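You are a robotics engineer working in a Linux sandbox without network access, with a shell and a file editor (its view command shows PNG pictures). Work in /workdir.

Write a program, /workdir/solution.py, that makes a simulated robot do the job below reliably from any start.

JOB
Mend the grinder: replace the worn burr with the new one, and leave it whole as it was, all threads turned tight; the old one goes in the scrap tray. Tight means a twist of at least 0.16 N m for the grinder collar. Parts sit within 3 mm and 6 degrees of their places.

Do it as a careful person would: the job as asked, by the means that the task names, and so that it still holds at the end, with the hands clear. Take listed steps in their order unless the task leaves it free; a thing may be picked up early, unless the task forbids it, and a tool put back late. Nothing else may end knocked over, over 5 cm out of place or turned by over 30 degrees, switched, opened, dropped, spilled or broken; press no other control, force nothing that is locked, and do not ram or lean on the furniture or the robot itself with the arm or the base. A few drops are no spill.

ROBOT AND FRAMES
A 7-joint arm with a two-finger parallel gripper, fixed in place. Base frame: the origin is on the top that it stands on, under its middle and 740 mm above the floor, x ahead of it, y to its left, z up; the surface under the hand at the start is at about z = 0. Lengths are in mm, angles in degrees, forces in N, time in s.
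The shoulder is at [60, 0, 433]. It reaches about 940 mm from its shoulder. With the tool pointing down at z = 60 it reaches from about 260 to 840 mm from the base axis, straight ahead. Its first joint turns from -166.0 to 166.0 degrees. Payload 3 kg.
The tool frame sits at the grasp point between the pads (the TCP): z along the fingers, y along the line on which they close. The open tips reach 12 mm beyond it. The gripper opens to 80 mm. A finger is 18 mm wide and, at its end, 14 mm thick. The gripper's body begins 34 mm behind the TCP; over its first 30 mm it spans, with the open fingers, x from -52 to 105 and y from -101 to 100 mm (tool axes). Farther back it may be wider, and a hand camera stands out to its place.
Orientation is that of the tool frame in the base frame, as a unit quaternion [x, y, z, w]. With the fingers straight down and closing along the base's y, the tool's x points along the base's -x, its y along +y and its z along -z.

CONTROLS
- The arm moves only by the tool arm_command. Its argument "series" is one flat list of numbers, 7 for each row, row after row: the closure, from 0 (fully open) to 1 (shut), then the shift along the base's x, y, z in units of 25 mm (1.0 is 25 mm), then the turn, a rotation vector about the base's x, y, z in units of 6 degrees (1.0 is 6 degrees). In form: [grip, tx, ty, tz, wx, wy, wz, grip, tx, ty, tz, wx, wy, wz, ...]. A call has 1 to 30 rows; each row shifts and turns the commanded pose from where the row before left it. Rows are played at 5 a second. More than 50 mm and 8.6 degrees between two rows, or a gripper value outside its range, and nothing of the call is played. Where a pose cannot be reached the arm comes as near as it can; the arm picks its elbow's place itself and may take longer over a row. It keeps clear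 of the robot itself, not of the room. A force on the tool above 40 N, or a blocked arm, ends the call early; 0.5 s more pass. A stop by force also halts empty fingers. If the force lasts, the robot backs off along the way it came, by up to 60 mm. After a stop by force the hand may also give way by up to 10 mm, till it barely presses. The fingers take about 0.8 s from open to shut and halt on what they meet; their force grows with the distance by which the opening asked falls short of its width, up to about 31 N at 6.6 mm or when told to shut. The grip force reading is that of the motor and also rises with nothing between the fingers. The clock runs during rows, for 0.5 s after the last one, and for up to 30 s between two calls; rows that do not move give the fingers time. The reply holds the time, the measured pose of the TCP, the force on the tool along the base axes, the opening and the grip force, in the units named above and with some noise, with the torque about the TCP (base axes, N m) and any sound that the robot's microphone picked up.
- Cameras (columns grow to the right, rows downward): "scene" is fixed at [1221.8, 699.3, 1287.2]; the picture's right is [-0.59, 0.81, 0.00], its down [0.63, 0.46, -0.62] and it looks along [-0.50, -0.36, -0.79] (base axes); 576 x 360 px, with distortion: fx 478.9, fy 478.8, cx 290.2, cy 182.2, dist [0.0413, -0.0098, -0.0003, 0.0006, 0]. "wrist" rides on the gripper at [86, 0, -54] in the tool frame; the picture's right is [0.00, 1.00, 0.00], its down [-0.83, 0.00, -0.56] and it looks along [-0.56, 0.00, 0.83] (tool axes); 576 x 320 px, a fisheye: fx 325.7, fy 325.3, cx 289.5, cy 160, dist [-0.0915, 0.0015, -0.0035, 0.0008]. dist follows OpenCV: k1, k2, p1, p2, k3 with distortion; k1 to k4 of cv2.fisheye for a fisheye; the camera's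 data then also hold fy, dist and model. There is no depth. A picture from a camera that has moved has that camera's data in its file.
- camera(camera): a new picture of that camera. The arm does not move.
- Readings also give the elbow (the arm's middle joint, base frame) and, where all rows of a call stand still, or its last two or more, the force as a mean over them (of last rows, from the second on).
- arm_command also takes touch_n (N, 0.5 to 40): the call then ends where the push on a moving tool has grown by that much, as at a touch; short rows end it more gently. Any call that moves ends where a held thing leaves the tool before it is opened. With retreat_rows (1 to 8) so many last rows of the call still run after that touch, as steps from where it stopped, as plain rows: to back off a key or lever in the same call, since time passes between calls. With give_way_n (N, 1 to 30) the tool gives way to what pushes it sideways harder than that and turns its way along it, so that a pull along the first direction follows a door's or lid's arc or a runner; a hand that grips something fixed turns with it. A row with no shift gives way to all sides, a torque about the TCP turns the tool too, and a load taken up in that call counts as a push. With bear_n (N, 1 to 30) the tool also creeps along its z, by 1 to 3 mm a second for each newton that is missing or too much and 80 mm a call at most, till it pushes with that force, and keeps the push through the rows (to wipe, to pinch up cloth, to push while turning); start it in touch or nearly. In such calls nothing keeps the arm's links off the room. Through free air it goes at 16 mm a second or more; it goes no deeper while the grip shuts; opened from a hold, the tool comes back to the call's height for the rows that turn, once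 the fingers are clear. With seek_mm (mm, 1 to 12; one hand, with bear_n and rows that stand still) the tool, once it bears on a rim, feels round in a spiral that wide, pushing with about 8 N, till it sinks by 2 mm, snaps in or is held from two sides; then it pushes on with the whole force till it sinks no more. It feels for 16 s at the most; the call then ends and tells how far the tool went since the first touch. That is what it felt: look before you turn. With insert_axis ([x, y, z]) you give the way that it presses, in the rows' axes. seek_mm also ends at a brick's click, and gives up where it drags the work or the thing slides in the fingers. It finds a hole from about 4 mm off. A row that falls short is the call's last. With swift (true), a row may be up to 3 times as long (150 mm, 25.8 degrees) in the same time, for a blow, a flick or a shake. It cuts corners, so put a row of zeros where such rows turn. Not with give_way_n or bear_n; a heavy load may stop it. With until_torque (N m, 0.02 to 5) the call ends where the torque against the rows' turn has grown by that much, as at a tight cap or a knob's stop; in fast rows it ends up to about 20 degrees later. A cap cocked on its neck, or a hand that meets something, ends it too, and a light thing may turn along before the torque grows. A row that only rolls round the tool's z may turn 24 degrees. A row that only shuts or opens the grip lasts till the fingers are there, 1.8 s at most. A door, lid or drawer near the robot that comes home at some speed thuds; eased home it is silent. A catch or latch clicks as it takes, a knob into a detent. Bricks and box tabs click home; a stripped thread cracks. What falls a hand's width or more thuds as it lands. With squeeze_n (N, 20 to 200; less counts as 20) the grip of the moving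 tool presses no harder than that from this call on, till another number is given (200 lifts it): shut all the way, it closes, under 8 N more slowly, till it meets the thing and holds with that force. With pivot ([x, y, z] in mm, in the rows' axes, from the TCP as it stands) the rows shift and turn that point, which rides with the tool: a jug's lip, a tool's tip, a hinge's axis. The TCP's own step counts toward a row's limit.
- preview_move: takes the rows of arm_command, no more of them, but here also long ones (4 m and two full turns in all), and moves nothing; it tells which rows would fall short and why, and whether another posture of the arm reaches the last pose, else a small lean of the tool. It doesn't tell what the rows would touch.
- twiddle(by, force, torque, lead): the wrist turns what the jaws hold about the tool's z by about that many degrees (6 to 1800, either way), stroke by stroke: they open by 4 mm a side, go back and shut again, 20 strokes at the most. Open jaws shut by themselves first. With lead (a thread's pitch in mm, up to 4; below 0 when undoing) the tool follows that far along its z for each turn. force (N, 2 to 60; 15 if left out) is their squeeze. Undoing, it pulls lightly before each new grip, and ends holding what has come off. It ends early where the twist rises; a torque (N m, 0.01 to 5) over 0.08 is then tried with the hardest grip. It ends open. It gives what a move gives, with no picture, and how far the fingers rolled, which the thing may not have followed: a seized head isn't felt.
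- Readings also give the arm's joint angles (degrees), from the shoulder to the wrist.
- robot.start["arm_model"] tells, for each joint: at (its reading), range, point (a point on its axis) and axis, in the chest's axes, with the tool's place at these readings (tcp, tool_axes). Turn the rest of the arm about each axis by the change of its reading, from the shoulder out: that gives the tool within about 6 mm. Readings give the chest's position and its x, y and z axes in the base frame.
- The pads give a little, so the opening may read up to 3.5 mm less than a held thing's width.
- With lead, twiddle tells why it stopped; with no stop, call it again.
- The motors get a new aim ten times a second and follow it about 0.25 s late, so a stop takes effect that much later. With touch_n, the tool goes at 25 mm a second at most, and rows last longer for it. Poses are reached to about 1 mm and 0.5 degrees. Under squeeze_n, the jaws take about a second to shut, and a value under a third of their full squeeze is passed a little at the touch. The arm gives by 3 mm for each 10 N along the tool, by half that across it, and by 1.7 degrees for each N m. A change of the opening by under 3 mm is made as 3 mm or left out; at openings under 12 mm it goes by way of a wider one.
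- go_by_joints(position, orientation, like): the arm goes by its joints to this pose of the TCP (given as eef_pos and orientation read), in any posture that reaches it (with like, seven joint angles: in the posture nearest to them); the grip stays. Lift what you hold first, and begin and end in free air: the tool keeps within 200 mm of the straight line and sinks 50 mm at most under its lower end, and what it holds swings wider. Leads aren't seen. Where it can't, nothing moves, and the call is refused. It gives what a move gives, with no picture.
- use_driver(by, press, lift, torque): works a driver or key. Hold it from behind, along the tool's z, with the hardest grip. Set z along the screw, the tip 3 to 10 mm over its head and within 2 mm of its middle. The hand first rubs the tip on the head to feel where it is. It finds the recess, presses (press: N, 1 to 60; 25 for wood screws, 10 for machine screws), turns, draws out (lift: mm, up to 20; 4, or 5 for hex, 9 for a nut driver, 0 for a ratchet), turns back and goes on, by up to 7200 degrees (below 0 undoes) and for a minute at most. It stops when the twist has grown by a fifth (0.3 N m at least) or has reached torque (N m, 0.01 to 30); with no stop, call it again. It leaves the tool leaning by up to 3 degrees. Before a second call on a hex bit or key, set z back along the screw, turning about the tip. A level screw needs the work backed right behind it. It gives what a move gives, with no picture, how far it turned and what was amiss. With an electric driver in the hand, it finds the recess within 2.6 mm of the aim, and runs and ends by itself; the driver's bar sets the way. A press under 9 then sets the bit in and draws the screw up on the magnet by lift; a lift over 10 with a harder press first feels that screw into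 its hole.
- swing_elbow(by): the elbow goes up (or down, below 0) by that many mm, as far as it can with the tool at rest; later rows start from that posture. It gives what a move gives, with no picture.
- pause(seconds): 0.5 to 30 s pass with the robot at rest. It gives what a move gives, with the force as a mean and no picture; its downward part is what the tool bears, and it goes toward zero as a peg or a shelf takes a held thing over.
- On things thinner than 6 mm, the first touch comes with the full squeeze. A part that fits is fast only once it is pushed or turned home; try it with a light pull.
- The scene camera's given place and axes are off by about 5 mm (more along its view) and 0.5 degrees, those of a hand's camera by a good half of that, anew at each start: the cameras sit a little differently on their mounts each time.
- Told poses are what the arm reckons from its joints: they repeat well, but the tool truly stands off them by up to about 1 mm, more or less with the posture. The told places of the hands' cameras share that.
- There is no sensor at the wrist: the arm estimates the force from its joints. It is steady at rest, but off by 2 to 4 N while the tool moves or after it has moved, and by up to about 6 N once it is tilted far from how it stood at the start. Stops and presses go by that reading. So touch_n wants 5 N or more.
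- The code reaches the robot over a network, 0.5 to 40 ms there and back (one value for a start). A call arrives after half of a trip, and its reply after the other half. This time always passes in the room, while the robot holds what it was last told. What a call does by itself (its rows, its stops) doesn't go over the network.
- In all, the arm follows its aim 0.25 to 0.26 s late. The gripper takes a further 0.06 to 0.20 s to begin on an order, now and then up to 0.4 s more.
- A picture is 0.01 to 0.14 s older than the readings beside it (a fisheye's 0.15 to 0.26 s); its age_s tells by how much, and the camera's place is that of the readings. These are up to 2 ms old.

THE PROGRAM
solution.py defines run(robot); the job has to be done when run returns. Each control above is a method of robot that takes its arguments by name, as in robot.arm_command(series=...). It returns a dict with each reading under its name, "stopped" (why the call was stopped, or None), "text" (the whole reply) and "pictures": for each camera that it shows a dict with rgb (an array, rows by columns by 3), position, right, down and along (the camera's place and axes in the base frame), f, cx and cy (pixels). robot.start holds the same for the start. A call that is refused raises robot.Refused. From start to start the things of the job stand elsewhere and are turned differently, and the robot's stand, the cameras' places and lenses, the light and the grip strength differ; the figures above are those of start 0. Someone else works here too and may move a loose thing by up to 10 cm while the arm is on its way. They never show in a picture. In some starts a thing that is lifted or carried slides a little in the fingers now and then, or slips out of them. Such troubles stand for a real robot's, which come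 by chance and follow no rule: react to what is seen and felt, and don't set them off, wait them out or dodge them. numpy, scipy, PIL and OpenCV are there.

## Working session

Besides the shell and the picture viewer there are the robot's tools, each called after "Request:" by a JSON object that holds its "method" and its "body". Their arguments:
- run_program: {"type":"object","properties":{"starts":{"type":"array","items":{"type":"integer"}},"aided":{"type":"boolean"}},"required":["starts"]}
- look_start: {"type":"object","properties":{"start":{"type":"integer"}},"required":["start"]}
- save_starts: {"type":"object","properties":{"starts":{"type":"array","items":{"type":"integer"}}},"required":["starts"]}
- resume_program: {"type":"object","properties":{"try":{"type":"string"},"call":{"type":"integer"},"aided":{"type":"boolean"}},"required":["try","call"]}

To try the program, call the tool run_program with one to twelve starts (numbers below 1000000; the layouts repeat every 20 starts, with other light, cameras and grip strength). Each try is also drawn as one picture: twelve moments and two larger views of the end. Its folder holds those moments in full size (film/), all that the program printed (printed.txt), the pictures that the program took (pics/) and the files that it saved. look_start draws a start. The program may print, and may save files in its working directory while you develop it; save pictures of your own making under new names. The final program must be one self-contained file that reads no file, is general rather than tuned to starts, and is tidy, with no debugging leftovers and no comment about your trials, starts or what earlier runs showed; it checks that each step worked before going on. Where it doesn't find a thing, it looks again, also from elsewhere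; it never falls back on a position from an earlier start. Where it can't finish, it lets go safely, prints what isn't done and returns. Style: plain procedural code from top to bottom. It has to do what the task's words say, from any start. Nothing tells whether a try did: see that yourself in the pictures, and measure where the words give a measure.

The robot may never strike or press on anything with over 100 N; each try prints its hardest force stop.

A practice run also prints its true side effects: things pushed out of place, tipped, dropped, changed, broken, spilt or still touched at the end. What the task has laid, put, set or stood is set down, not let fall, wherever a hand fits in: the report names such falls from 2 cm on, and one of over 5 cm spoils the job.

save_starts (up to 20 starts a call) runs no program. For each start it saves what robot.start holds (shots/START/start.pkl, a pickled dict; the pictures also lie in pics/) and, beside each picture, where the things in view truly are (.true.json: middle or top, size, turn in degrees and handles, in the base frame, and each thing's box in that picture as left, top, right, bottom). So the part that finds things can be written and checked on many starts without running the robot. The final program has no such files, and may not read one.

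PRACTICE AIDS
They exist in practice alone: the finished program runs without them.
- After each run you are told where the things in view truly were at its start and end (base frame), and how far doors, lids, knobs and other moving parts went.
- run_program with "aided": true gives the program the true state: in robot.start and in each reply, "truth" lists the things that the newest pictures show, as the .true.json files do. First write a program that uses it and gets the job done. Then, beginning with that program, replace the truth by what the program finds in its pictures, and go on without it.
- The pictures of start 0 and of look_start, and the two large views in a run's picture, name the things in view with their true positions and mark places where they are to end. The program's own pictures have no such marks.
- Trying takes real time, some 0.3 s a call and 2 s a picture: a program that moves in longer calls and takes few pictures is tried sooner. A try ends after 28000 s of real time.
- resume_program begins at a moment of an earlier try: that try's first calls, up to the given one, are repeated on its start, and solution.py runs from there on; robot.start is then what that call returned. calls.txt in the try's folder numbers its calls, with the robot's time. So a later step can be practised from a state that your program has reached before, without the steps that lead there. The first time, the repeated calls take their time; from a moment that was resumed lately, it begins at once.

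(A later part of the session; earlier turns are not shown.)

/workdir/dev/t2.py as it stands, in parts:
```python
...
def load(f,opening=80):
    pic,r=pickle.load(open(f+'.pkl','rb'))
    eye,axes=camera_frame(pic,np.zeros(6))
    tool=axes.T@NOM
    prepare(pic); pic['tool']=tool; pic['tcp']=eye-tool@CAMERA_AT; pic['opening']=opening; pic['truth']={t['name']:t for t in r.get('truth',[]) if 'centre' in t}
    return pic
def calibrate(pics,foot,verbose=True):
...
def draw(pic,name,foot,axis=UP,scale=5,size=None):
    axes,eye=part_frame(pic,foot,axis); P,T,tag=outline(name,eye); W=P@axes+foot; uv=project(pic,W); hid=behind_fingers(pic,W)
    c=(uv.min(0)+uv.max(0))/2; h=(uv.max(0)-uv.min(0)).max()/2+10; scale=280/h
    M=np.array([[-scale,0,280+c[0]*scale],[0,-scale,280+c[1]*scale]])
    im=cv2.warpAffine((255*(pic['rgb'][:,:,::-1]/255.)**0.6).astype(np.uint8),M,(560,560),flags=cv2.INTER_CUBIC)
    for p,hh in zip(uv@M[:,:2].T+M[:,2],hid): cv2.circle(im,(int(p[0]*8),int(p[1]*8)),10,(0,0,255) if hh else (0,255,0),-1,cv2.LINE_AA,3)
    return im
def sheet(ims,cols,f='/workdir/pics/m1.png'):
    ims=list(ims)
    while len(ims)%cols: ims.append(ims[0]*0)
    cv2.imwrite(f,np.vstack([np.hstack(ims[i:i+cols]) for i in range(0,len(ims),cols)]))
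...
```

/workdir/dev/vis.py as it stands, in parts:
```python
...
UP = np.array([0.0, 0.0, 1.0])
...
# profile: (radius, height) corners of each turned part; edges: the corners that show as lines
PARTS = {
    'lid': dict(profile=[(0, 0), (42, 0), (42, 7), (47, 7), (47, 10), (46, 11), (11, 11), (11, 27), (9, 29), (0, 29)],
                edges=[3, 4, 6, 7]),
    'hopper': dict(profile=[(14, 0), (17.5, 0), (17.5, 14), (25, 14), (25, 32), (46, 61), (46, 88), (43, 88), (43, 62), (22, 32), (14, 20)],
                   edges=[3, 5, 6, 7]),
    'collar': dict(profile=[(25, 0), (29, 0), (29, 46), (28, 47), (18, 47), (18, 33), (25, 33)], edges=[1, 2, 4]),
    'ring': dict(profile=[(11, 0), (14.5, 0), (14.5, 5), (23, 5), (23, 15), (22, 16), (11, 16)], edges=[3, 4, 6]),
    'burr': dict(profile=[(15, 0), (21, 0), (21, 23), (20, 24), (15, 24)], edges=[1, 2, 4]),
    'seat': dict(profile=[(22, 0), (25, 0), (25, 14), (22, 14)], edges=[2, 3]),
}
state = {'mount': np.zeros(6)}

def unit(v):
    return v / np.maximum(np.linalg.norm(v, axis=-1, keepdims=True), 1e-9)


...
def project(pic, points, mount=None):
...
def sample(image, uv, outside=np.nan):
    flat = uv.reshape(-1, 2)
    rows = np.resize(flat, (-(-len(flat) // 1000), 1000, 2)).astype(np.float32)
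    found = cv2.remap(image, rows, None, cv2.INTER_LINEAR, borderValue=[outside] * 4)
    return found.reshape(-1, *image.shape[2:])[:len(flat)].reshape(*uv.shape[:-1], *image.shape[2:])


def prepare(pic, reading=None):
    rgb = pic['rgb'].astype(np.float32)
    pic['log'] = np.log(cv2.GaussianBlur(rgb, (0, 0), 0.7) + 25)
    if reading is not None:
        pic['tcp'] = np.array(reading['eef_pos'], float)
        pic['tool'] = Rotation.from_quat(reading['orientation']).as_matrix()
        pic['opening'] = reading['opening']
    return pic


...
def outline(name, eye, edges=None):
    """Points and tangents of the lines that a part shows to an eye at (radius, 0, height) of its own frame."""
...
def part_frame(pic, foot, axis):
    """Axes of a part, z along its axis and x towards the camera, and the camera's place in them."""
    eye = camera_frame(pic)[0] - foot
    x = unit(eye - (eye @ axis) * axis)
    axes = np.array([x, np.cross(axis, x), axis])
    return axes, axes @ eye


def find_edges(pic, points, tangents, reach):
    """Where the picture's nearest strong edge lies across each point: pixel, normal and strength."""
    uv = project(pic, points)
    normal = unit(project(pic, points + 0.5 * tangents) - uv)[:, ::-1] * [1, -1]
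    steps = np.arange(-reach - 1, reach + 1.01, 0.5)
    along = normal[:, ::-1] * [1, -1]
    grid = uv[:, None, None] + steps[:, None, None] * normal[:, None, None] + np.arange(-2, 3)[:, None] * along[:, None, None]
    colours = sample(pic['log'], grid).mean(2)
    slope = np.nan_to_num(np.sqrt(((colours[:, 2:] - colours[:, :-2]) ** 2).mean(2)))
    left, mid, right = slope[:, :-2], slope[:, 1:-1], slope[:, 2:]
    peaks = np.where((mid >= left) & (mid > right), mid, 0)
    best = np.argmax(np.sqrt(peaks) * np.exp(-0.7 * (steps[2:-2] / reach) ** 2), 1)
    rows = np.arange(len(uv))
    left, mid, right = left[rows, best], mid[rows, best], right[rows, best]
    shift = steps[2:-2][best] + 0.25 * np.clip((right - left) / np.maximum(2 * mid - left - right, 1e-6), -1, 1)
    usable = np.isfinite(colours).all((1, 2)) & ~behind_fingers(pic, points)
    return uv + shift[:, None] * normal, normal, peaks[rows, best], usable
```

View /workdir/pics/m1.png

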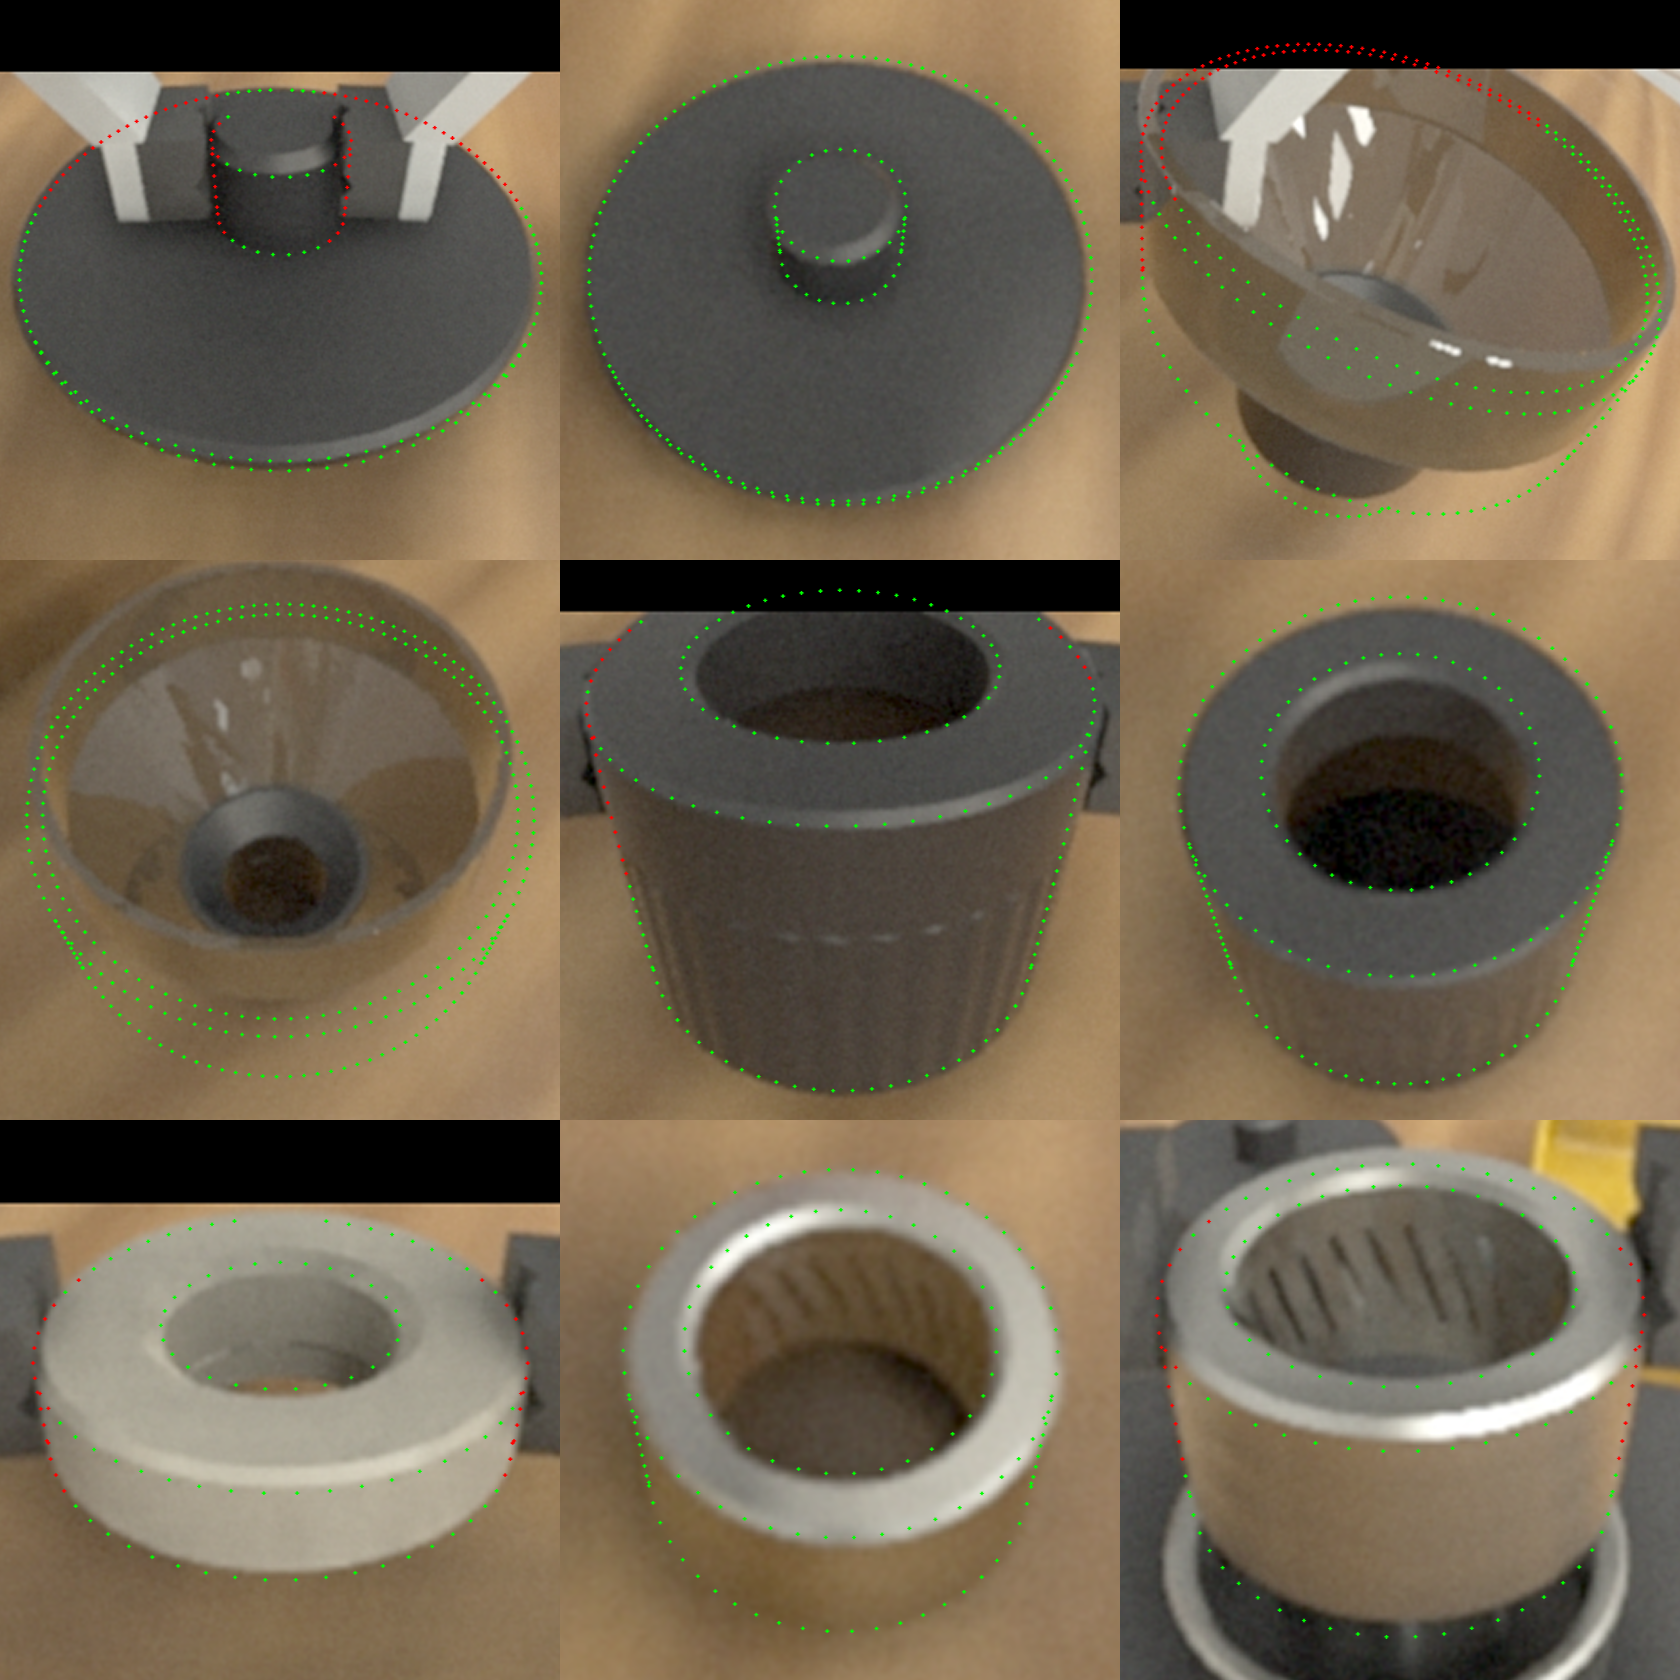

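```bash
cd /workdir/dev; python3 - <<'EOF'
s=open('vis.py').read()
a=s.index("PARTS = {"); b=s.index("state = {")
s=s[:a]+'''PARTS = {
    'lid': dict(profile=[(0, 0), (42, 0), (42, 7), (47, 7.5), (47, 9.5), (45.5, 11), (11, 11), (11, 27), (9, 29), (0, 29)],
                edges=[3, 4, 6, 7]),
    'hopper': dict(profile=[(12, 0), (16, 0), (16, 14), (25, 14), (25, 32), (46, 61), (46, 87.5), (43.5, 87.5), (43.5, 62), (22, 33), (12, 24)],
                   edges=[3, 5, 6, 7, 8, 9]),
    'collar': dict(profile=[(25, 0), (29, 0), (28.7, 45.5), (27.3, 47), (18, 47), (16.5, 45.5), (16.5, 33), (25, 33)], edges=[1, 2, 5]),
    'ring': dict(profile=[(11, 0), (14.5, 0), (14.5, 5), (23, 5), (23, 14.7), (21.7, 16), (12.3, 16), (11, 14.7)], edges=[3, 4, 7]),
    'burr': dict(profile=[(15, 0), (21, 0), (21, 22.8), (19.8, 24), (15.7, 24), (14.5, 22.8)], edges=[1, 2, 5]),
    'seat': dict(profile=[(21.5, 0), (24.6, 0), (24.6, 13.5), (21.5, 13.5)], edges=[2, 3]),
}
'''+s[b:]
s=s.replace("""    rgb = pic['rgb'].astype(np.float32)
    pic['log'] = np.log(cv2.GaussianBlur(rgb, (0, 0), 0.7) + 25)
""","""    pic['light'] = cv2.GaussianBlur((pic['rgb'].astype(np.float32) / 255) ** 2.2, (0, 0), 0.6)
""")
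s=s.replace("""    colours = sample(pic['log'], grid).mean(2)
    slope = np.nan_to_num(np.sqrt(((colours[:, 2:] - colours[:, :-2]) ** 2).mean(2)))
    left, mid, right = slope[:, :-2], slope[:, 1:-1], slope[:, 2:]
    peaks = np.where((mid >= left) & (mid > right), mid, 0)
""","""    colours = sample(pic['light'], grid).mean(2)
    slope = np.nan_to_num(np.sqrt(((colours[:, 2:] - colours[:, :-2]) ** 2).mean(2)))
    left, mid, right = slope[:, :-2], slope[:, 1:-1], slope[:, 2:]
    peaks = np.where((mid >= left) & (mid > right), mid / (np.nan_to_num(colours[:, 2:-2].mean(2)) + 0.01), 0)
""")
s+='''

def fit_part(pic, name, foot, axis=UP, slack=(5, 0, 0), edges=None, reaches=(6, 4, 2.5, 2)):
    """Pulls a part's outline onto the picture's edges. slack: how far it may shift, rise and lean."""
    foot, axis = np.array(foot, float), np.array(axis, float)
    across = unit(np.cross(axis, [0.3, 0.4, 0.01]))
    leans = np.radians([across, np.cross(axis, across)])
    spread = np.array([slack[0], slack[0], slack[1], slack[2], slack[2]], float)
    middle = PARTS[name]['profile'][-1][1] / 2

    def pose(x):
        turned = Rotation.from_rotvec((x * spread)[3:] @ leans).apply(axis)
        return foot + (x * spread)[:3] + middle * (axis - turned), turned

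    x = np.zeros(5)
    for reach in reaches:
        place, turned = pose(x)
        axes, eye = part_frame(pic, place, turned)
        local, tangents, tags = outline(name, eye, edges)
        uv, normal, strength, usable = find_edges(pic, local @ axes + place, tangents @ axes, reach)
        weight = np.minimum(strength / 0.12, 1) * usable

        def misses(x):
            place, turned = pose(x)
            return ((project(pic, local @ part_frame(pic, place, turned)[0] + place) - uv) * normal).sum(1)

        for _ in range(3):
            miss = misses(x)
            slopes = np.array([(misses(x + 1e-3 * e) - miss) / 1e-3 if s else 0 * miss for e, s in zip(np.eye(5), spread)])
            trust = slopes * weight / (1 + (3 * miss / reach) ** 2) / 4
            x = x - np.linalg.solve(trust @ slopes.T + np.eye(5), trust @ miss + x)
    miss = misses(x)
    match = (weight * np.exp(-0.5 * miss ** 2)).sum() / max(usable.sum(), 0.4 * len(usable))
    place, turned = pose(x)
    return dict(foot=place, axis=turned, match=match, detail=(local, tags, miss, weight, uv, normal))
'''
open('vis.py','w').write(s)
EOF
cat > t4.py <<'EOF'
from t2 import *
import os,time
L, H, C, Rr, Tr = (np.array([*p, 0.]) for p in [(740,180),(450,440),(640,340),(500,270),(710,30)])
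mounts={};data={}
for s in (8,28,38,48):
    R=f'/workdir/runs/016_start{s}/'
    G=calibrate([load(R+n) for n in ['s0','s1','s2','s3','c0','c1','c2','c3','lid_g_look']],[480,90,224])*[1,1,0]; B=np.array([347,76,0.]); mounts[s]=state['mount'].copy()
    for n,p,f,o in [('lid_g_look','lid',G+224*UP,80),('c1','lid',G+224*UP,80),('lid_t_left','lid',L,80),('lid_t_held','lid',L+20*UP,21),('lid_g_held','lid',G+239*UP,21),
      ('hopper_g_look','hopper',G+143*UP,80),('hopper_t_held','hopper',H+20*UP,2),('hopper_t_left','hopper',H,80),
      ('collar_g_look','collar',G+109*UP,80),('collar_g_tight','collar',G+109*UP,80),('collar_g_left','collar',G+115*UP,80),('collar_t_left','collar',C,80),('collar_t_held','collar',C+20*UP,57),('collar_g_held','collar',G+150*UP,57),
      ('ring_g_look','ring',G+124*UP,80),('ring_g_left','ring',G+124*UP,80),('ring_t_left','ring',Rr,80),('ring_t_held','ring',Rr+20*UP,45),('ring_g_held','ring',G+139*UP,45),
      ('worn_g_look','burr',G+105*UP,80),('worn_t_left','burr',Tr+4*UP,80),('worn_t_held','burr',Tr+24*UP,41),('new_t_look','burr',B,80),('new_g_held','burr',G+130*UP,41),('new_g_left','burr',G+105*UP,80),('seat_g_look','seat',G+105*UP,80)]:
        if not os.path.exists(R+n+'.pkl'): continue
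        pic=load(R+n,o); t=time.time()
        r=fit_part(pic,p,f,slack=(5,3,3) if o<80 else (5,0,0),reaches=(12,8,5,3,2,2)); r2=fit_part(pic,p,r['foot'],r['axis'],slack=(5,5,5),reaches=(3,2,2))
        loc,tags,miss,w,uv,nm=r['detail']
        print(s,f'{n:16s}',(r['foot']-f).round(2),(r['axis'][:2]*57.3).round(1),'m %.2f'%r['match'],'| free',(r2['foot']-f).round(1),(r2['axis'][:2]*57.3).round(1),'%.2f'%r2['match'],'t%.2f'%(time.time()-t))
        data[s,n]=(p,f,o,r)
pickle.dump((mounts,data),open('fits.pkl','wb'))
EOF
python3 t4.py | sort -k2,2 -s
```

```text
[-0.8   1.72  2.9  -0.16  0.01  0.01  0.46  0.74  0.08] rms 0.34 [0.45 0.16 0.38 0.05 0.17 0.25 0.04 0.04 0.11]
[-0.39  1.13 -0.13 -0.03 -0.01  0.04  1.06  0.2  -0.04] rms 0.39 [0.49 0.17 0.4  0.06 0.18 0.26 0.04 0.04 0.12]
[-0.21  6.03  1.91 -0.11 -0.34 -0.08 -0.75 -0.53  0.02] rms 0.32 [0.8  0.15 0.38 0.05 0.32 0.46 0.04 0.04 0.11]
[ 1.66 -2.   -0.15 -0.02 -0.2  -0.08  0.16  0.07 -0.08] rms 0.27 [0.85 0.14 0.34 0.05 0.31 0.44 0.04 0.04 0.1 ]
8 c1               [-0.13  0.1   0.  ] [0. 0.] m 0.83 | free [-0.1  0.2 -0.1] [ 0.1 -0.1] 0.83 t0.05
28 c1               [-0.08  0.06  0.  ] [0. 0.] m 0.80 | free [-0.1 -0.1  0.3] [-0.1 -0.1] 0.83 t0.05
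38 c1               [-0.23  0.25  0.  ] [0. 0.] m 0.82 | free [-0.2  0.2  0.2] [-0.1 -0. ] 0.82 t0.06
48 c1               [0.09 0.29 0.  ] [0. 0.] m 0.85 | free [0.1 0.2 0.2] [0.1 0.1] 0.85 t0.05
28 collar_g_held    [ 1.34 -0.87  1.34] [ 0.5 -0. ] m 0.83 | free [ 1.3 -0.9  1.4] [ 0.5 -0. ] 0.83 t0.06
48 collar_g_held    [-0.23  0.34  0.43] [ 0.1 -0. ] m 0.83 | free [-0.3  0.3  0.5] [ 0.1 -0. ] 0.83 t0.05
28 collar_g_left    [ 0.35 -0.27  0.  ] [0. 0.] m 0.58 | free [ 0.1 -0.4  1.4] [-0.6 -0.3] 0.66 t0.05
48 collar_g_left    [0.42 0.48 0.  ] [0. 0.] m 0.60 | free [-0.   0.4  1.5] [-0.3 -0.2] 0.67 t0.04
8 collar_g_look    [0.55 0.04 0.  ] [0. 0.] m 0.59 | free [0.4 0.3 0.8] [-0.4 -0.6] 0.63 t0.04
28 collar_g_look    [ 0.03 -0.03  0.  ] [0. 0.] m 0.62 | free [-0.1  0.1  1.2] [-0.5 -0.5] 0.67 t0.05
38 collar_g_look    [0.25 0.35 0.  ] [0. 0.] m 0.71 | free [0.2 0.4 0.9] [-0.5 -0.2] 0.75 t0.05
48 collar_g_look    [0.19 0.07 0.  ] [0. 0.] m 0.63 | free [-0.1 -0.1  1.2] [-0.4  0.1] 0.69 t0.04
28 collar_g_tight   [0.47 0.51 0.  ] [0. 0.] m 0.61 | free [0.3 0.2 0.8] [-0.4  0.2] 0.63 t0.05
48 collar_g_tight   [-0.06  0.3   0.  ] [0. 0.] m 0.62 | free [-0.   0.5  0.7] [-0.5 -0.4] 0.65 t0.04
8 collar_t_held    [ 0.98  1.32 -1.13] [-0.2 -0.8] m 0.93 | free [ 1.   1.3 -1.1] [-0.2 -0.8] 0.92 t0.05
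28 collar_t_held    [1.04 0.36 0.5 ] [-0.  -0.4] m 0.92 | free [1.  0.4 0.5] [-0.  -0.4] 0.92 t0.05
38 collar_t_held    [0.7  0.74 0.15] [0.  0.2] m 0.87 | free [0.7 0.7 0.1] [0.  0.2] 0.87 t0.05
48 collar_t_held    [-1.35 -1.13  0.84] [-0.  -0.1] m 0.87 | free [-1.4 -1.1  0.9] [-0.  -0.1] 0.87 t0.06
8 collar_t_left    [1.51 1.36 0.  ] [0. 0.] m 0.75 | free [1.2 1.3 1.3] [-0.5 -0.3] 0.82 t0.04
28 collar_t_left    [1.68 0.68 0.  ] [0. 0.] m 0.70 | free [1.5 0.6 1.3] [-0.7 -0.4] 0.79 t0.05
38 collar_t_left    [0.82 1.23 0.  ] [0. 0.] m 0.73 | free [0.7 1.3 0.8] [-0.4 -0.5] 0.78 t0.04
48 collar_t_left    [-1.64 -1.02  0.  ] [0. 0.] m 0.76 | free [-1.8 -1.1  0.9] [-0.4 -0.2] 0.80 t0.05
8 hopper_g_look    [0.62 0.02 0.  ] [0. 0.] m 0.61 | free [ 1.9 -0.7 -0.2] [-0.8  0.5] 0.63 t0.07
28 hopper_g_look    [0.19 0.02 0.  ] [0. 0.] m 0.61 | free [0.9 0.1 0.3] [-0.6 -0. ] 0.63 t0.08
38 hopper_g_look    [-0.08  0.14  0.  ] [0. 0.] m 0.65 | free [ 0.8  0.6 -0.3] [-0.4 -0.3] 0.64 t0.08
48 hopper_g_look    [0.45 0.22 0.  ] [0. 0.] m 0.63 | free [ 2.   0.6 -0.1] [-1.  -0.2] 0.66 t0.09
8 hopper_t_held    [ 5.52  3.49 -0.09] [-2.3 -2.6] m 0.34 | free [ 5.5  3.9 -0. ] [-2.3 -2.8] 0.34 t0.08
28 hopper_t_held    [3.77 2.91 0.25] [-1.5 -2.2] m 0.28 | free [3.8 3.2 0.3] [-1.5 -2.4] 0.28 t0.09
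38 hopper_t_held    [-2.23  1.48  3.32] [-1.4 -0.8] m 0.15 | free [-3.4  1.4  3.5] [-0.7 -0.9] 0.15 t0.10
48 hopper_t_held    [ 4.97  2.7  -0.24] [-1.9 -2.1] m 0.26 | free [ 5.2  2.8 -0.6] [-1.8 -2. ] 0.29 t0.10
8 hopper_t_left    [1.32 0.74 0.  ] [0. 0.] m 0.30 | free [0.7 0.3 0.2] [0.3 0.2] 0.31 t0.08
28 hopper_t_left    [-0.15 -0.01  0.  ] [0. 0.] m 0.13 | free [ 0.2 -0.5 -0.4] [-0.2  0.3] 0.14 t0.09
38 hopper_t_left    [ 1.41 -1.35  0.  ] [0. 0.] m 0.18 | free [ 1.6 -2.3  0.4] [-0.2  0.8] 0.19 t0.09
48 hopper_t_left    [1.86 0.69 0.  ] [0. 0.] m 0.20 | free [-0.1  0.6  0.3] [ 1.6 -0.1] 0.22 t0.08
28 lid_g_held       [-0.88 -0.87 -0.27] [ 0.1 -0.1] m 0.81 | free [-0.9 -0.9 -0.3] [ 0.1 -0.1] 0.80 t0.05
48 lid_g_held       [ 0.56 -0.17 -0.37] [0.6 0.2] m 0.80 | free [ 0.5 -0.2 -0.4] [0.6 0.2] 0.81 t0.06
8 lid_g_look       [0.11 0.01 0.  ] [0. 0.] m 0.83 | free [ 0.1 -0.   0. ] [ 0.2 -0.2] 0.83 t0.06
28 lid_g_look       [-0.2   0.06  0.  ] [0. 0.] m 0.84 | free [-0.2  0.1  0. ] [-0.  -0.2] 0.84 t0.05
38 lid_g_look       [-0.02  0.01  0.  ] [0. 0.] m 0.87 | free [-0.1 -0.   0.1] [-0.1  0. ] 0.87 t0.06
48 lid_g_look       [ 0.08 -0.    0.  ] [0. 0.] m 0.86 | free [ 0.1 -0.  -0. ] [0.2 0.1] 0.87 t0.06
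8 lid_t_held       [0.55 0.6  1.07] [0.8 0. ] m 0.83 | free [0.5 0.6 1.1] [0.8 0. ] 0.83 t0.05
28 lid_t_held       [0.07 0.64 0.52] [ 0.2 -0.1] m 0.87 | free [0.1 0.6 0.5] [ 0.2 -0.1] 0.87 t0.06
38 lid_t_held       [-1.45  0.44 -1.46] [-2.7 -0.6] m 0.26 | free [-1.4  0.6 -1.8] [-2.8 -0.5] 0.27 t0.06
48 lid_t_held       [-1.09  1.18  0.28] [ 0.7 -0.2] m 0.83 | free [-1.1  1.2  0.3] [ 0.7 -0.2] 0.83 t0.06
8 lid_t_left       [1.12 0.12 0.  ] [0. 0.] m 0.77 | free [0.7 0.2 0.7] [ 0.2 -0.1] 0.80 t0.05
28 lid_t_left       [0.92 0.73 0.  ] [0. 0.] m 0.79 | free [0.6 0.7 0.7] [ 0.1 -0.2] 0.83 t0.06
38 lid_t_left       [ 4.19 -0.47  0.  ] [0. 0.] m 0.83 | free [ 4.2 -0.5 -0. ] [ 0.1 -0. ] 0.83 t0.05
48 lid_t_left       [-1.27  0.97  0.  ] [0. 0.] m 0.85 | free [-1.3  1.   0.1] [ 0.3 -0. ] 0.86 t0.06
8 new_g_held       [ 1.2   0.4  -0.36] [-0.8 -0.2] m 0.86 | free [ 1.2  0.4 -0.4] [-0.8 -0.2] 0.86 t0.04
28 new_g_held       [ 0.37  0.3  -0.  ] [-0.7 -0.5] m 0.82 | free [ 0.4  0.3 -0. ] [-0.8 -0.5] 0.82 t0.04
38 new_g_held       [ 0.61 -0.49 -0.79] [-0.8 -0.2] m 0.85 | free [ 0.6 -0.5 -0.8] [-0.8 -0.2] 0.85 t0.05
48 new_g_held       [ 1.1  -0.25  0.41] [-0.9 -0.2] m 0.84 | free [ 1.1 -0.2  0.4] [-1.  -0.3] 0.84 t0.05
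28 new_g_left       [ 0.03 -0.01  0.  ] [0. 0.] m 0.70 | free [ 0.5 -0.1 -0.2] [-0.8  0.4] 0.70 t0.04
38 new_g_left       [-0.6  -0.37  0.  ] [0. 0.] m 0.69 | free [ 0.2 -0.5 -0.9] [-0.5  0.8] 0.69 t0.04
48 new_g_left       [0.24 0.11 0.  ] [0. 0.] m 0.71 | free [ 1.   0.1 -0.6] [-1.   0.3] 0.74 t0.04
8 new_t_look       [ 0.77 -0.02  0.  ] [0. 0.] m 0.64 | free [ 2.   0.1 -1.8] [-0.3 -0.4] 0.71 t0.03
28 new_t_look       [0.14 0.89 0.  ] [0. 0.] m 0.74 | free [ 0.5  1.1 -0.3] [-0.5 -0.4] 0.75 t0.04
38 new_t_look       [ 1.43 -1.07  0.  ] [0. 0.] m 0.11 | free [ 1.5 -1.5 -0. ] [0.3 1. ] 0.11 t0.04
48 new_t_look       [-0.81 -0.49  0.  ] [0. 0.] m 0.70 | free [-0.1 -0.2 -1.3] [-0.2 -0.4] 0.74 t0.04
28 ring_g_held      [ 1.36 -0.89 -1.37] [0.8 0.4] m 0.81 | free [ 1.4 -0.9 -1.4] [0.8 0.4] 0.82 t0.04
38 ring_g_held      [ 1.2  -0.27 -1.38] [1.5 0.7] m 0.26 | free [ 1.4 -0.4 -1.3] [1.5 1. ] 0.27 t0.05
48 ring_g_held      [ 1.13  0.16 -1.36] [0.9 0.7] m 0.73 | free [ 1.1  0.1 -1.4] [0.9 0.8] 0.74 t0.04
28 ring_g_left      [ 0.71 -0.92  0.  ] [0. 0.] m 0.77 | free [ 1.8 -0.9 -1.7] [-0.6  0.3] 0.85 t0.04
48 ring_g_left      [0.99 0.2  0.  ] [0. 0.] m 0.69 | free [ 2.4  0.3 -2.5] [-0.8 -0.1] 0.84 t0.04
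8 ring_g_look      [-1.26  0.78  0.  ] [0. 0.] m 0.73 | free [ 0.1  0.9 -2.2] [-0.7  0.1] 0.85 t0.04
28 ring_g_look      [ 0.47 -0.18  0.  ] [0. 0.] m 0.80 | free [ 1.4  0.  -1.4] [-0.7 -0.3] 0.85 t0.04
38 ring_g_look      [0.31 0.29 0.  ] [0. 0.] m 0.71 | free [ 1.5  0.4 -2.2] [-0.4  0.1] 0.83 t0.04
48 ring_g_look      [0.15 0.23 0.  ] [0. 0.] m 0.69 | free [ 1.4  0.3 -2.1] [-0.7  0.1] 0.80 t0.04
8 ring_t_held      [ 0.12 -0.25 -2.03] [0.9 0.1] m 0.88 | free [ 0.3 -0.2 -2.2] [0.9 0.1] 0.88 t0.04
28 ring_t_held      [ 1.35  1.83 -1.61] [0.7 0.2] m 0.91 | free [ 1.4  1.9 -1.7] [0.7 0.2] 0.91 t0.04
38 ring_t_held      [ 2.47  0.34 -2.01] [1. 0.] m 0.85 | free [ 2.6  0.4 -2.1] [ 0.9 -0. ] 0.85 t0.04
48 ring_t_held      [ 0.91  0.22 -1.23] [0.9 0.5] m 0.84 | free [ 0.9  0.2 -1.3] [1.  0.5] 0.84 t0.04
8 ring_t_left      [-1.02 -0.56  0.  ] [0. 0.] m 0.68 | free [ 0.4 -0.1 -2.5] [-0.6 -0.3] 0.86 t0.04
28 ring_t_left      [0.8  1.04 0.  ] [0. 0.] m 0.75 | free [ 1.9  1.5 -1.9] [-0.6 -0.5] 0.85 t0.04
38 ring_t_left      [0.98 0.38 0.  ] [0. 0.] m 0.71 | free [ 2.4  0.8 -2.5] [-0.9  0.1] 0.86 t0.04
48 ring_t_left      [-0.8  -0.26  0.  ] [0. 0.] m 0.76 | free [ 0.4  0.1 -2.3] [-0.6 -0.1] 0.91 t0.04
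8 seat_g_look      [-3.49  0.84  0.  ] [0. 0.] m 0.71 | free [-2.9  0.7 -0.9] [-0.6  0.9] 0.74 t0.04
28 seat_g_look      [ 0.04 -0.2   0.  ] [0. 0.] m 0.73 | free [ 0.2 -0.3 -0.1] [-0.3  0.4] 0.74 t0.04
38 seat_g_look      [-0.6  -0.35  0.  ] [0. 0.] m 0.68 | free [ 0.1 -0.3 -1. ] [-0.5  0.4] 0.71 t0.04
48 seat_g_look      [-0.15 -0.24  0.  ] [0. 0.] m 0.75 | free [-0.  -0.4 -0.2] [0.  0.7] 0.76 t0.04
8 worn_g_look      [-2.92  0.22  0.  ] [0. 0.] m 0.68 | free [-3.3  0.1  0.4] [0.3 0.2] 0.68 t0.03
28 worn_g_look      [-0.05 -0.06  0.  ] [0. 0.] m 0.66 | free [ 0.9  0.4 -0.9] [-1.1 -1. ] 0.68 t0.04
38 worn_g_look      [0.03 0.22 0.  ] [0. 0.] m 0.70 | free [ 0.7  0.4 -0.7] [-0.7 -0.1] 0.71 t0.05
48 worn_g_look      [ 0.37 -0.08  0.  ] [0. 0.] m 0.72 | free [ 1.4  0.1 -1. ] [-1.3  0. ] 0.76 t0.05
8 worn_t_held      [-2.73  0.2   0.14] [1.6 1.1] m 0.74 | free [-2.8  0.1  0.2] [1.5 1.7] 0.74 t0.04
28 worn_t_held      [1.08 0.04 0.04] [-0.8  0.1] m 0.83 | free [1.1 0.  0.1] [-0.8  0.1] 0.83 t0.06
38 worn_t_held      [ 1.7   0.14 -0.57] [-0.5  0. ] m 0.81 | free [ 1.7  0.1 -0.6] [-0.5  0. ] 0.80 t0.05
48 worn_t_held      [ 0.16 -0.28 -0.24] [-0.4 -0.3] m 0.86 | free [ 0.2 -0.3 -0.3] [-0.4 -0.3] 0.86 t0.05
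8 worn_t_left      [-1.94 -0.09  0.  ] [0. 0.] m 0.84 | free [-1.8 -0.1  0.1] [-0.7 -0.2] 0.85 t0.03
28 worn_t_left      [1.15 0.85 0.  ] [0. 0.] m 0.79 | free [1.2 0.8 0.3] [-1.2  0.2] 0.82 t0.04
38 worn_t_left      [ 1.23 -0.46  0.  ] [0. 0.] m 0.80 | free [ 1.7 -0.5 -0.3] [-1.1  0.1] 0.83 t0.04
48 worn_t_left      [-0.45 -0.3   0.  ] [0. 0.] m 0.79 | free [ 0.1 -0.3 -0.6] [-0.7  0. ] 0.81 t0.05
```

```bash
cd /workdir/dev; cat > t5.py <<'EOF'
from t2 import *
mounts,data=pickle.load(open('fits.pkl','rb'))
pics={k:load(f'/workdir/runs/016_start{k[0]}/{k[1]}',v[2]) for k,v in data.items()}
for part in ['lid','collar','ring','burr','seat','hopper']:
  keys=[k for k,v in data.items() if v[0]==part and v[3]['match']>0.55]
  E=PARTS[part]['edges']
  for it in range(6):
    A=[];b=[];W=[]; obs=[]
    for k in keys:
        p,f,o,r=data[k]; state['mount']=mounts[k[0]]; pic=pics[k]
        r=fit_part(pic,p,r['foot'],r['axis'],slack=(5,3,3) if o<80 else (5,0,0),reaches=(3,2.5)); data[k]=(p,f,o,r)
        loc,tags,miss,w,uv,nm=r['detail']; axes,eye=part_frame(pic,r['foot'],r['axis']); Wd=loc@axes+r['foot']
        d=lambda v: ((project(pic,Wd+1e-2*v)-project(pic,Wd))*nm).sum(1)/1e-2
        rad=unit(loc*[1,1,0])@axes
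        Jp=np.array([d(np.array([1.,0,0])),d(np.array([0,1.,0]))]+([d(UP),d(np.cross([1,0,0],Wd-r['foot'])/57),d(np.cross([0,1,0],Wd-r['foot'])/57)] if o<80 else [])).T
        Js=np.array([x*(tags==e) for e in E for x in (d(rad),d(r['axis']))]).T
        ww=np.sqrt(w/(1+(miss/0.8)**2))*(tags<100)
        Jp=Jp*ww[:,None];Js=Js*ww[:,None];m=miss*ww
        Q=np.eye(len(m))-Jp@np.linalg.pinv(Jp)
        A.append(Q@Js);b.append(-Q@m)
    A=np.vstack(A+[np.eye(2*len(E))*1.0]);b=np.concatenate(b+[np.zeros(2*len(E))]); x=np.linalg.lstsq(A,b,rcond=None)[0]
    for i,e in enumerate(E): PARTS[part]['profile'][e]=tuple(np.array(PARTS[part]['profile'][e])+x[2*i:2*i+2])
  print(part,{e:np.round(PARTS[part]['profile'][e],2).tolist() for e in E},np.mean([data[k][3]['match'] for k in keys]).round(2))
EOF
python3 t5.py; ls ../runs/004_start18 ../runs/009_start8 ../runs/010_start8 ../runs/005_start8 ../runs/006_start8 | grep -v png | tr '\n' ' '
```

```text
lid {3: [46.68, 6.79], 4: [47.03, 9.64], 6: [11.05, 11.6], 7: [10.99, 27.46]} 0.83
collar {1: [28.86, 0.25], 2: [28.99, 46.11], 5: [16.46, 45.73]} 0.78
ring {3: [22.57, 5.69], 4: [22.65, 15.21], 7: [11.03, 13.98]} 0.91
burr {1: [21.03, 0.65], 2: [20.95, 22.83], 5: [14.86, 22.28]} 0.82
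seat {2: [24.24, 13.84], 3: [22.08, 13.39]} 0.84
hopper {3: [25.0, 14.0], 5: [46.41, 64.45], 6: [46.4, 86.66], 7: [43.78, 86.45], 8: [43.93, 63.72], 9: [22.77, 31.62]} 0.81
../runs/004_start18: a.pkl b.pkl c.pkl calls.txt d.pkl e.pkl f.pkl film pics printed.txt solution.py top.pkl  ../runs/005_start8: a.pkl b.pkl c.pkl calls.txt d.pkl e.pkl f.pkl film g.pkl pics printed.txt solution.py  ../runs/006_start8: a.pkl b.pkl c.pkl calls.txt d.pkl e.pkl f0.pkl f1.pkl f2.pkl f3.pkl film pics printed.txt solution.py  ../runs/009_start8: a.pkl b.pkl c.pkl calls.txt d.pkl e.pkl f.pkl film g.pkl h.pkl i.pkl j.pkl k.pkl l.pkl m.pkl pics printed.txt solution.py  ../runs/010_start8: a.pkl b.pkl c.pkl calls.txt d.pkl e.pkl f.pkl film g.pkl h.pkl i.pkl j.pkl k0.pkl k1.pkl pics printed.txt solution.py 
```

```bash
cd /workdir/dev; python3 - <<'EOF'
s=open('vis.py').read()
a=s.index("PARTS = {"); b=s.index("state = {")
s=s[:a]+'''PARTS = {
    'lid': dict(profile=[(0, 0), (42, 0), (42, 7), (46.8, 7), (47, 9.6), (45.5, 11), (11, 11.4), (11, 27.5), (9.5, 29), (0, 29)],
                edges=[3, 4, 6, 7]),
    'hopper': dict(profile=[(12, 0), (16, 0), (16, 14), (23, 14), (23, 31), (46.2, 64), (46.2, 87), (43.8, 87), (43.8, 64), (22.5, 32), (12, 24)],
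                   edges=[3, 5, 6, 7, 8, 9]),
    'collar': dict(profile=[(25, 0), (28.9, 0.2), (29, 46.1), (28, 47), (18, 47), (16.5, 45.7), (16.5, 33), (25, 33)], edges=[1, 2, 5]),
    'ring': dict(profile=[(11, 0), (14.5, 0), (14.5, 5.6), (22.6, 5.6), (22.6, 15.2), (21.7, 16), (13, 16), (11, 14)], edges=[3, 4, 7]),
    'burr': dict(profile=[(15, 0.6), (21, 0.6), (21, 22.8), (19.8, 24), (16.5, 24), (14.9, 22.3)], edges=[1, 2, 5]),
    'seat': dict(profile=[(22.1, 0), (24.3, 0), (24.3, 13.8), (22.1, 13.4)], edges=[2, 3]),
}
'''+s[b:]
open('vis.py','w').write(s)
EOF
cat > t6.py <<'EOF'
from t2 import *
mounts,data=pickle.load(open('fits.pkl','rb'))
ims=[]
for s,n in [(8,'hopper_t_held'),(28,'hopper_t_held'),(48,'hopper_t_held'),(8,'hopper_t_left'),(48,'hopper_t_left'),(48,'hopper_g_look')]:
    state['mount']=mounts[s]; p,f,o,r=data[s,n]; pic=load(f'/workdir/runs/016_start{s}/{n}',o); best=None
    for dx in range(-20,21,8):
      for dy in range(-20,21,8):
        r=fit_part(pic,p,f+[dx,dy,0],slack=(8,4,4) if o<80 else (8,0,0),reaches=(12,8,5,3,2))
        if best is None or r['match']>best['match']: best=r
    r=best; print(s,n,(r['foot']-f).round(1),(r['axis'][:2]*57.3).round(1),r['match']); ims.append(draw(pic,p,r['foot'],r['axis']))
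sheet(ims,3)
EOF
python3 t6.py
```

```text
8 hopper_t_held [ 7.6 -0.7  5.6] [-1.6 -0.4] 0.4453199965378236
28 hopper_t_held [10.3 -2.8  2.7] [-1.4  0.8] 0.44942456492101424
48 hopper_t_held [ 7.5 -1.6  4.1] [-0.6  0.4] 0.4704945029366343
8 hopper_t_left [ 9.4 11.2  0. ] [0. 0.] 0.7046605968308574
48 hopper_t_left [ 9.8 10.7  0. ] [0. 0.] 0.7049516653951519
48 hopper_g_look [0.7 0.2 0. ] [0. 0.] 0.7984851365708184
```

View /workdir/pics/m1.png

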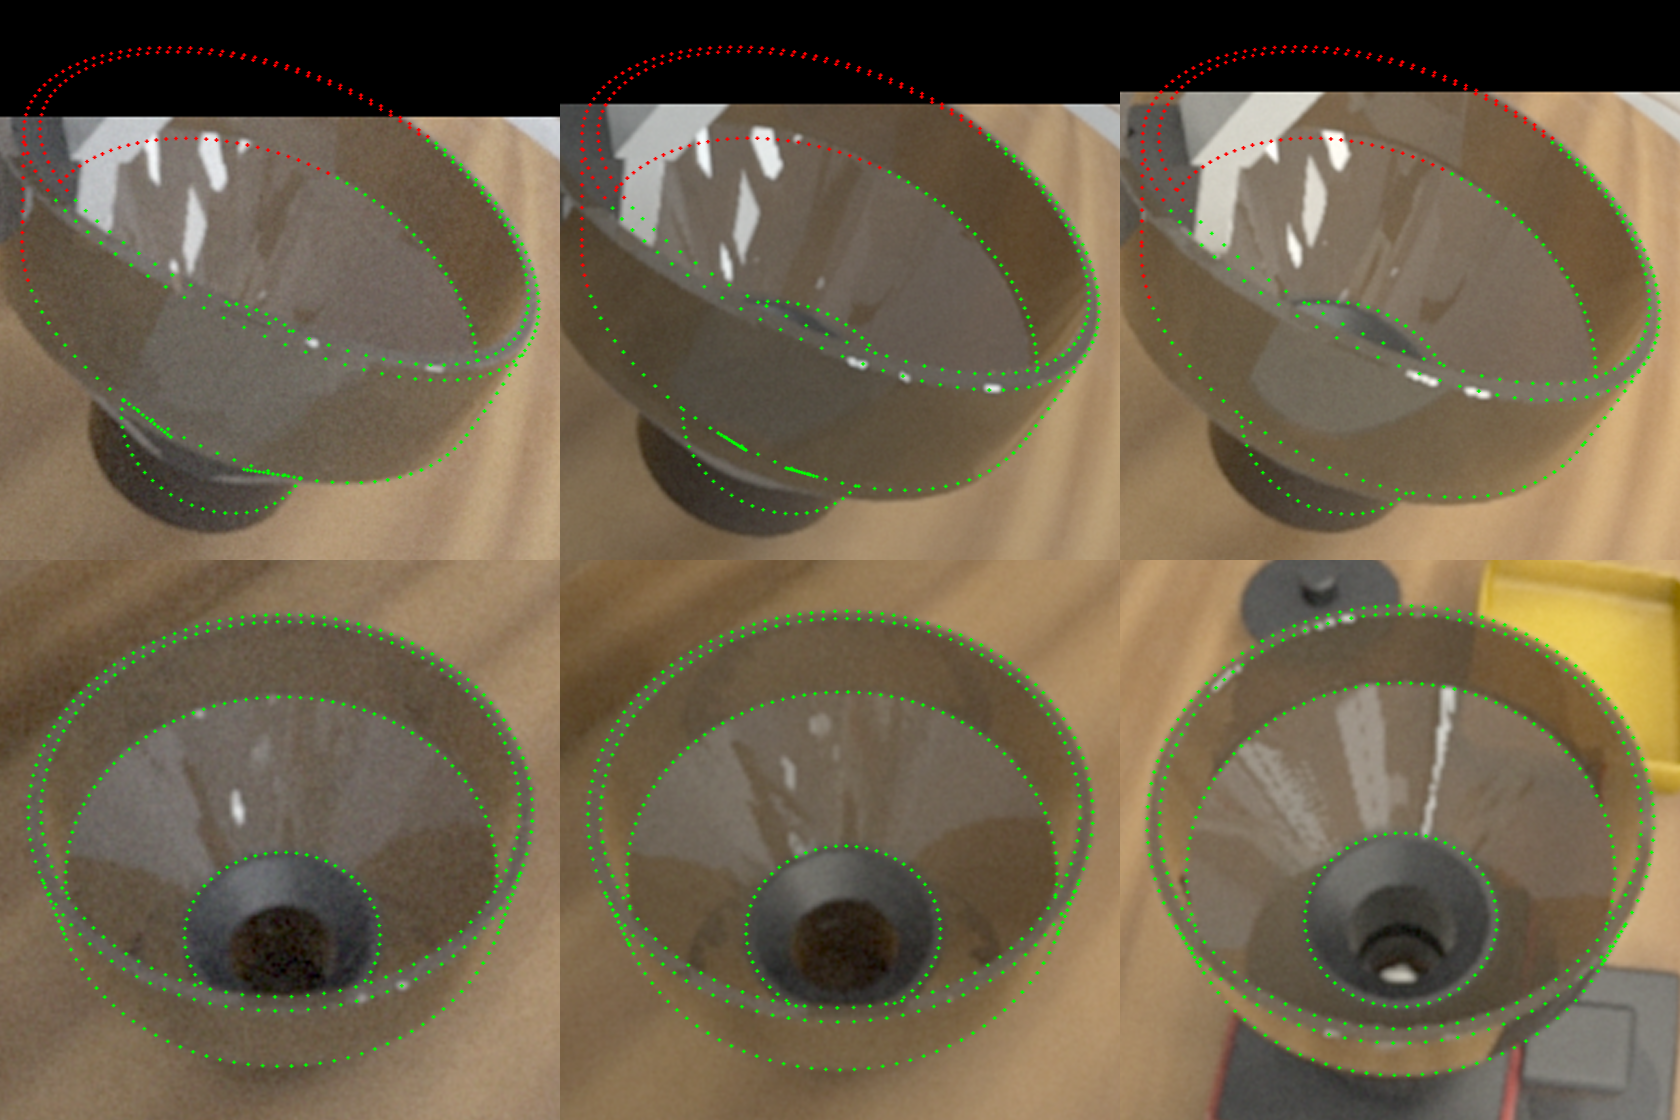

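```bash
cd /workdir/dev; cat > t6.py <<'EOF'
from t2 import *
mounts,data=pickle.load(open('fits.pkl','rb'))
ims=[]
for s,n in [(8,'hopper_t_held'),(28,'hopper_t_held'),(48,'hopper_t_held'),(38,'hopper_t_held')]:
    state['mount']=mounts[s]; p,f,o,r=data[s,n]; pic=load(f'/workdir/runs/016_start{s}/{n}',o); best=None
    print(pic['tcp'].round(1),pic['tool'].round(3).tolist())
    f=pic['tcp']+pic['tool']@[0,-44.8,81]; ax=-pic['tool'][:,2]
    r=fit_part(pic,p,f,ax,slack=(8,4,6),reaches=(16,12,8,5,3,2))
    print(s,n,((r['foot']-pic['tcp'])@pic['tool']).round(1),(r['axis']@pic['tool']*57.3).round(1),r['match']); ims.append(draw(pic,p,r['foot'],r['axis']))
sheet(ims,4)
EOF
python3 t6.py; grep -A3 hopper ../runs/016_start48/printed.txt | head -30
```

```text
[419.8 473.7 109.8] [[-0.769, -0.639, 0.006], [-0.639, 0.769, 0.006], [-0.008, 0.001, -1.0]]
8 hopper_t_held [ -1.7 -44.2  80.4] [ -0.3  -0.3 -57.3] 0.6568227311315421
[420.5 474.1 108.4] [[-0.763, -0.646, 0.001], [-0.646, 0.763, 0.004], [-0.003, 0.002, -1.0]]
28 hopper_t_held [  0.1 -44.6  80.6] [ -0.8   0.  -57.3] 0.5744350811591228
[420.6 473.6 107.8] [[-0.768, -0.64, 0.006], [-0.64, 0.768, 0.001], [-0.005, -0.003, -1.0]]
48 hopper_t_held [ -2.2 -44.2  79.9] [ -0.   -0.3 -57.3] 0.7286111141469874
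[420.3 472.9 259.6] [[-0.766, -0.643, 0.0], [-0.643, 0.766, -0.002], [0.001, -0.001, -1.0]]
38 hopper_t_held [ -1.8 -41.   78.7] [  0.3  -1.2 -57.3] 0.5497486517200558
      * lid_t_left hopper lid [740.0, 181.0, 15.0] 0.0 0 [0.0, 29.0]
hopper_g t 61.9 p [472.4, 133.5, 224.2] yaw 9.9 tilt 0.16 F [0.0, 0.1, 0.7] T [0.02, -0.05, -0.04] op 1.9 ff 35.6
hopper_t (0, 0) ends [4.9, 7.0, 30.0] [0.1, -0.7, -0.9]
      * hopper_t_left bean hopper [460.0, 451.0, 44.0] 31.0 0 [0.0, 88.0]
      * hopper_t_left hopper lid [740.0, 181.0, 15.0] 0.0 0 [0.0, 29.0]
collar_g t 85.2 p [479.4, 89.7, 147.3] yaw 10.2 tilt 0.11 F [0.6, 1.2, 1.2] T [-0.25, 0.16, 0.13] op 56.7 ff 35.3
      ['hardest press of base, trunk or arm so far: 45 N', 'stops so far: 3']
tw t 123.9 p [479.1, 89.8, 150.6] yaw -110.0 tilt 0.26 F [0.5, 0.7, -0.2] T [-0.11, 0.0, 0.02] op 71.8 ff 0.0
--
hopper_t t 427.0 p [422.0, 474.5, 107.9] yaw 40.1 tilt 0.36 F [-1.6, 0.3, -0.2] T [-0.21, -0.21, 0.0] op 0.0 ff 24.7
      ['hardest press of base, trunk or arm so far: 45 N', 'stops so far: 4']
hopper_g (0, 0) ends [-0.3, -0.2, -6.2] [-0.4, 1.2, 1.1]
      * hopper_g_left bean hopper [460.0, 451.0, 44.0] 31.0 0 [0.0, 88.0]
      * hopper_g_left hopper lid [740.0, 181.0, 15.0] 0.0 0 [0.0, 29.0]
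lid_t t 451.9 p [739.6, 180.0, 25.3] yaw 9.9 tilt 0.16 F [-0.1, 0.4, -0.2] T [-0.06, -0.11, 0.05] op 20.8 ff 35.8
      ['hardest press of base, trunk or arm so far: 45 N', 'stops so far: 4']
lid_g (0, 0) ends [0.4, -0.4, -5.6] [0.0, 1.0, 0.5]
      * lid_g_left hopper lid [481.0, 90.0, 164.0] -1.0 0 [149.0, 178.0]
```

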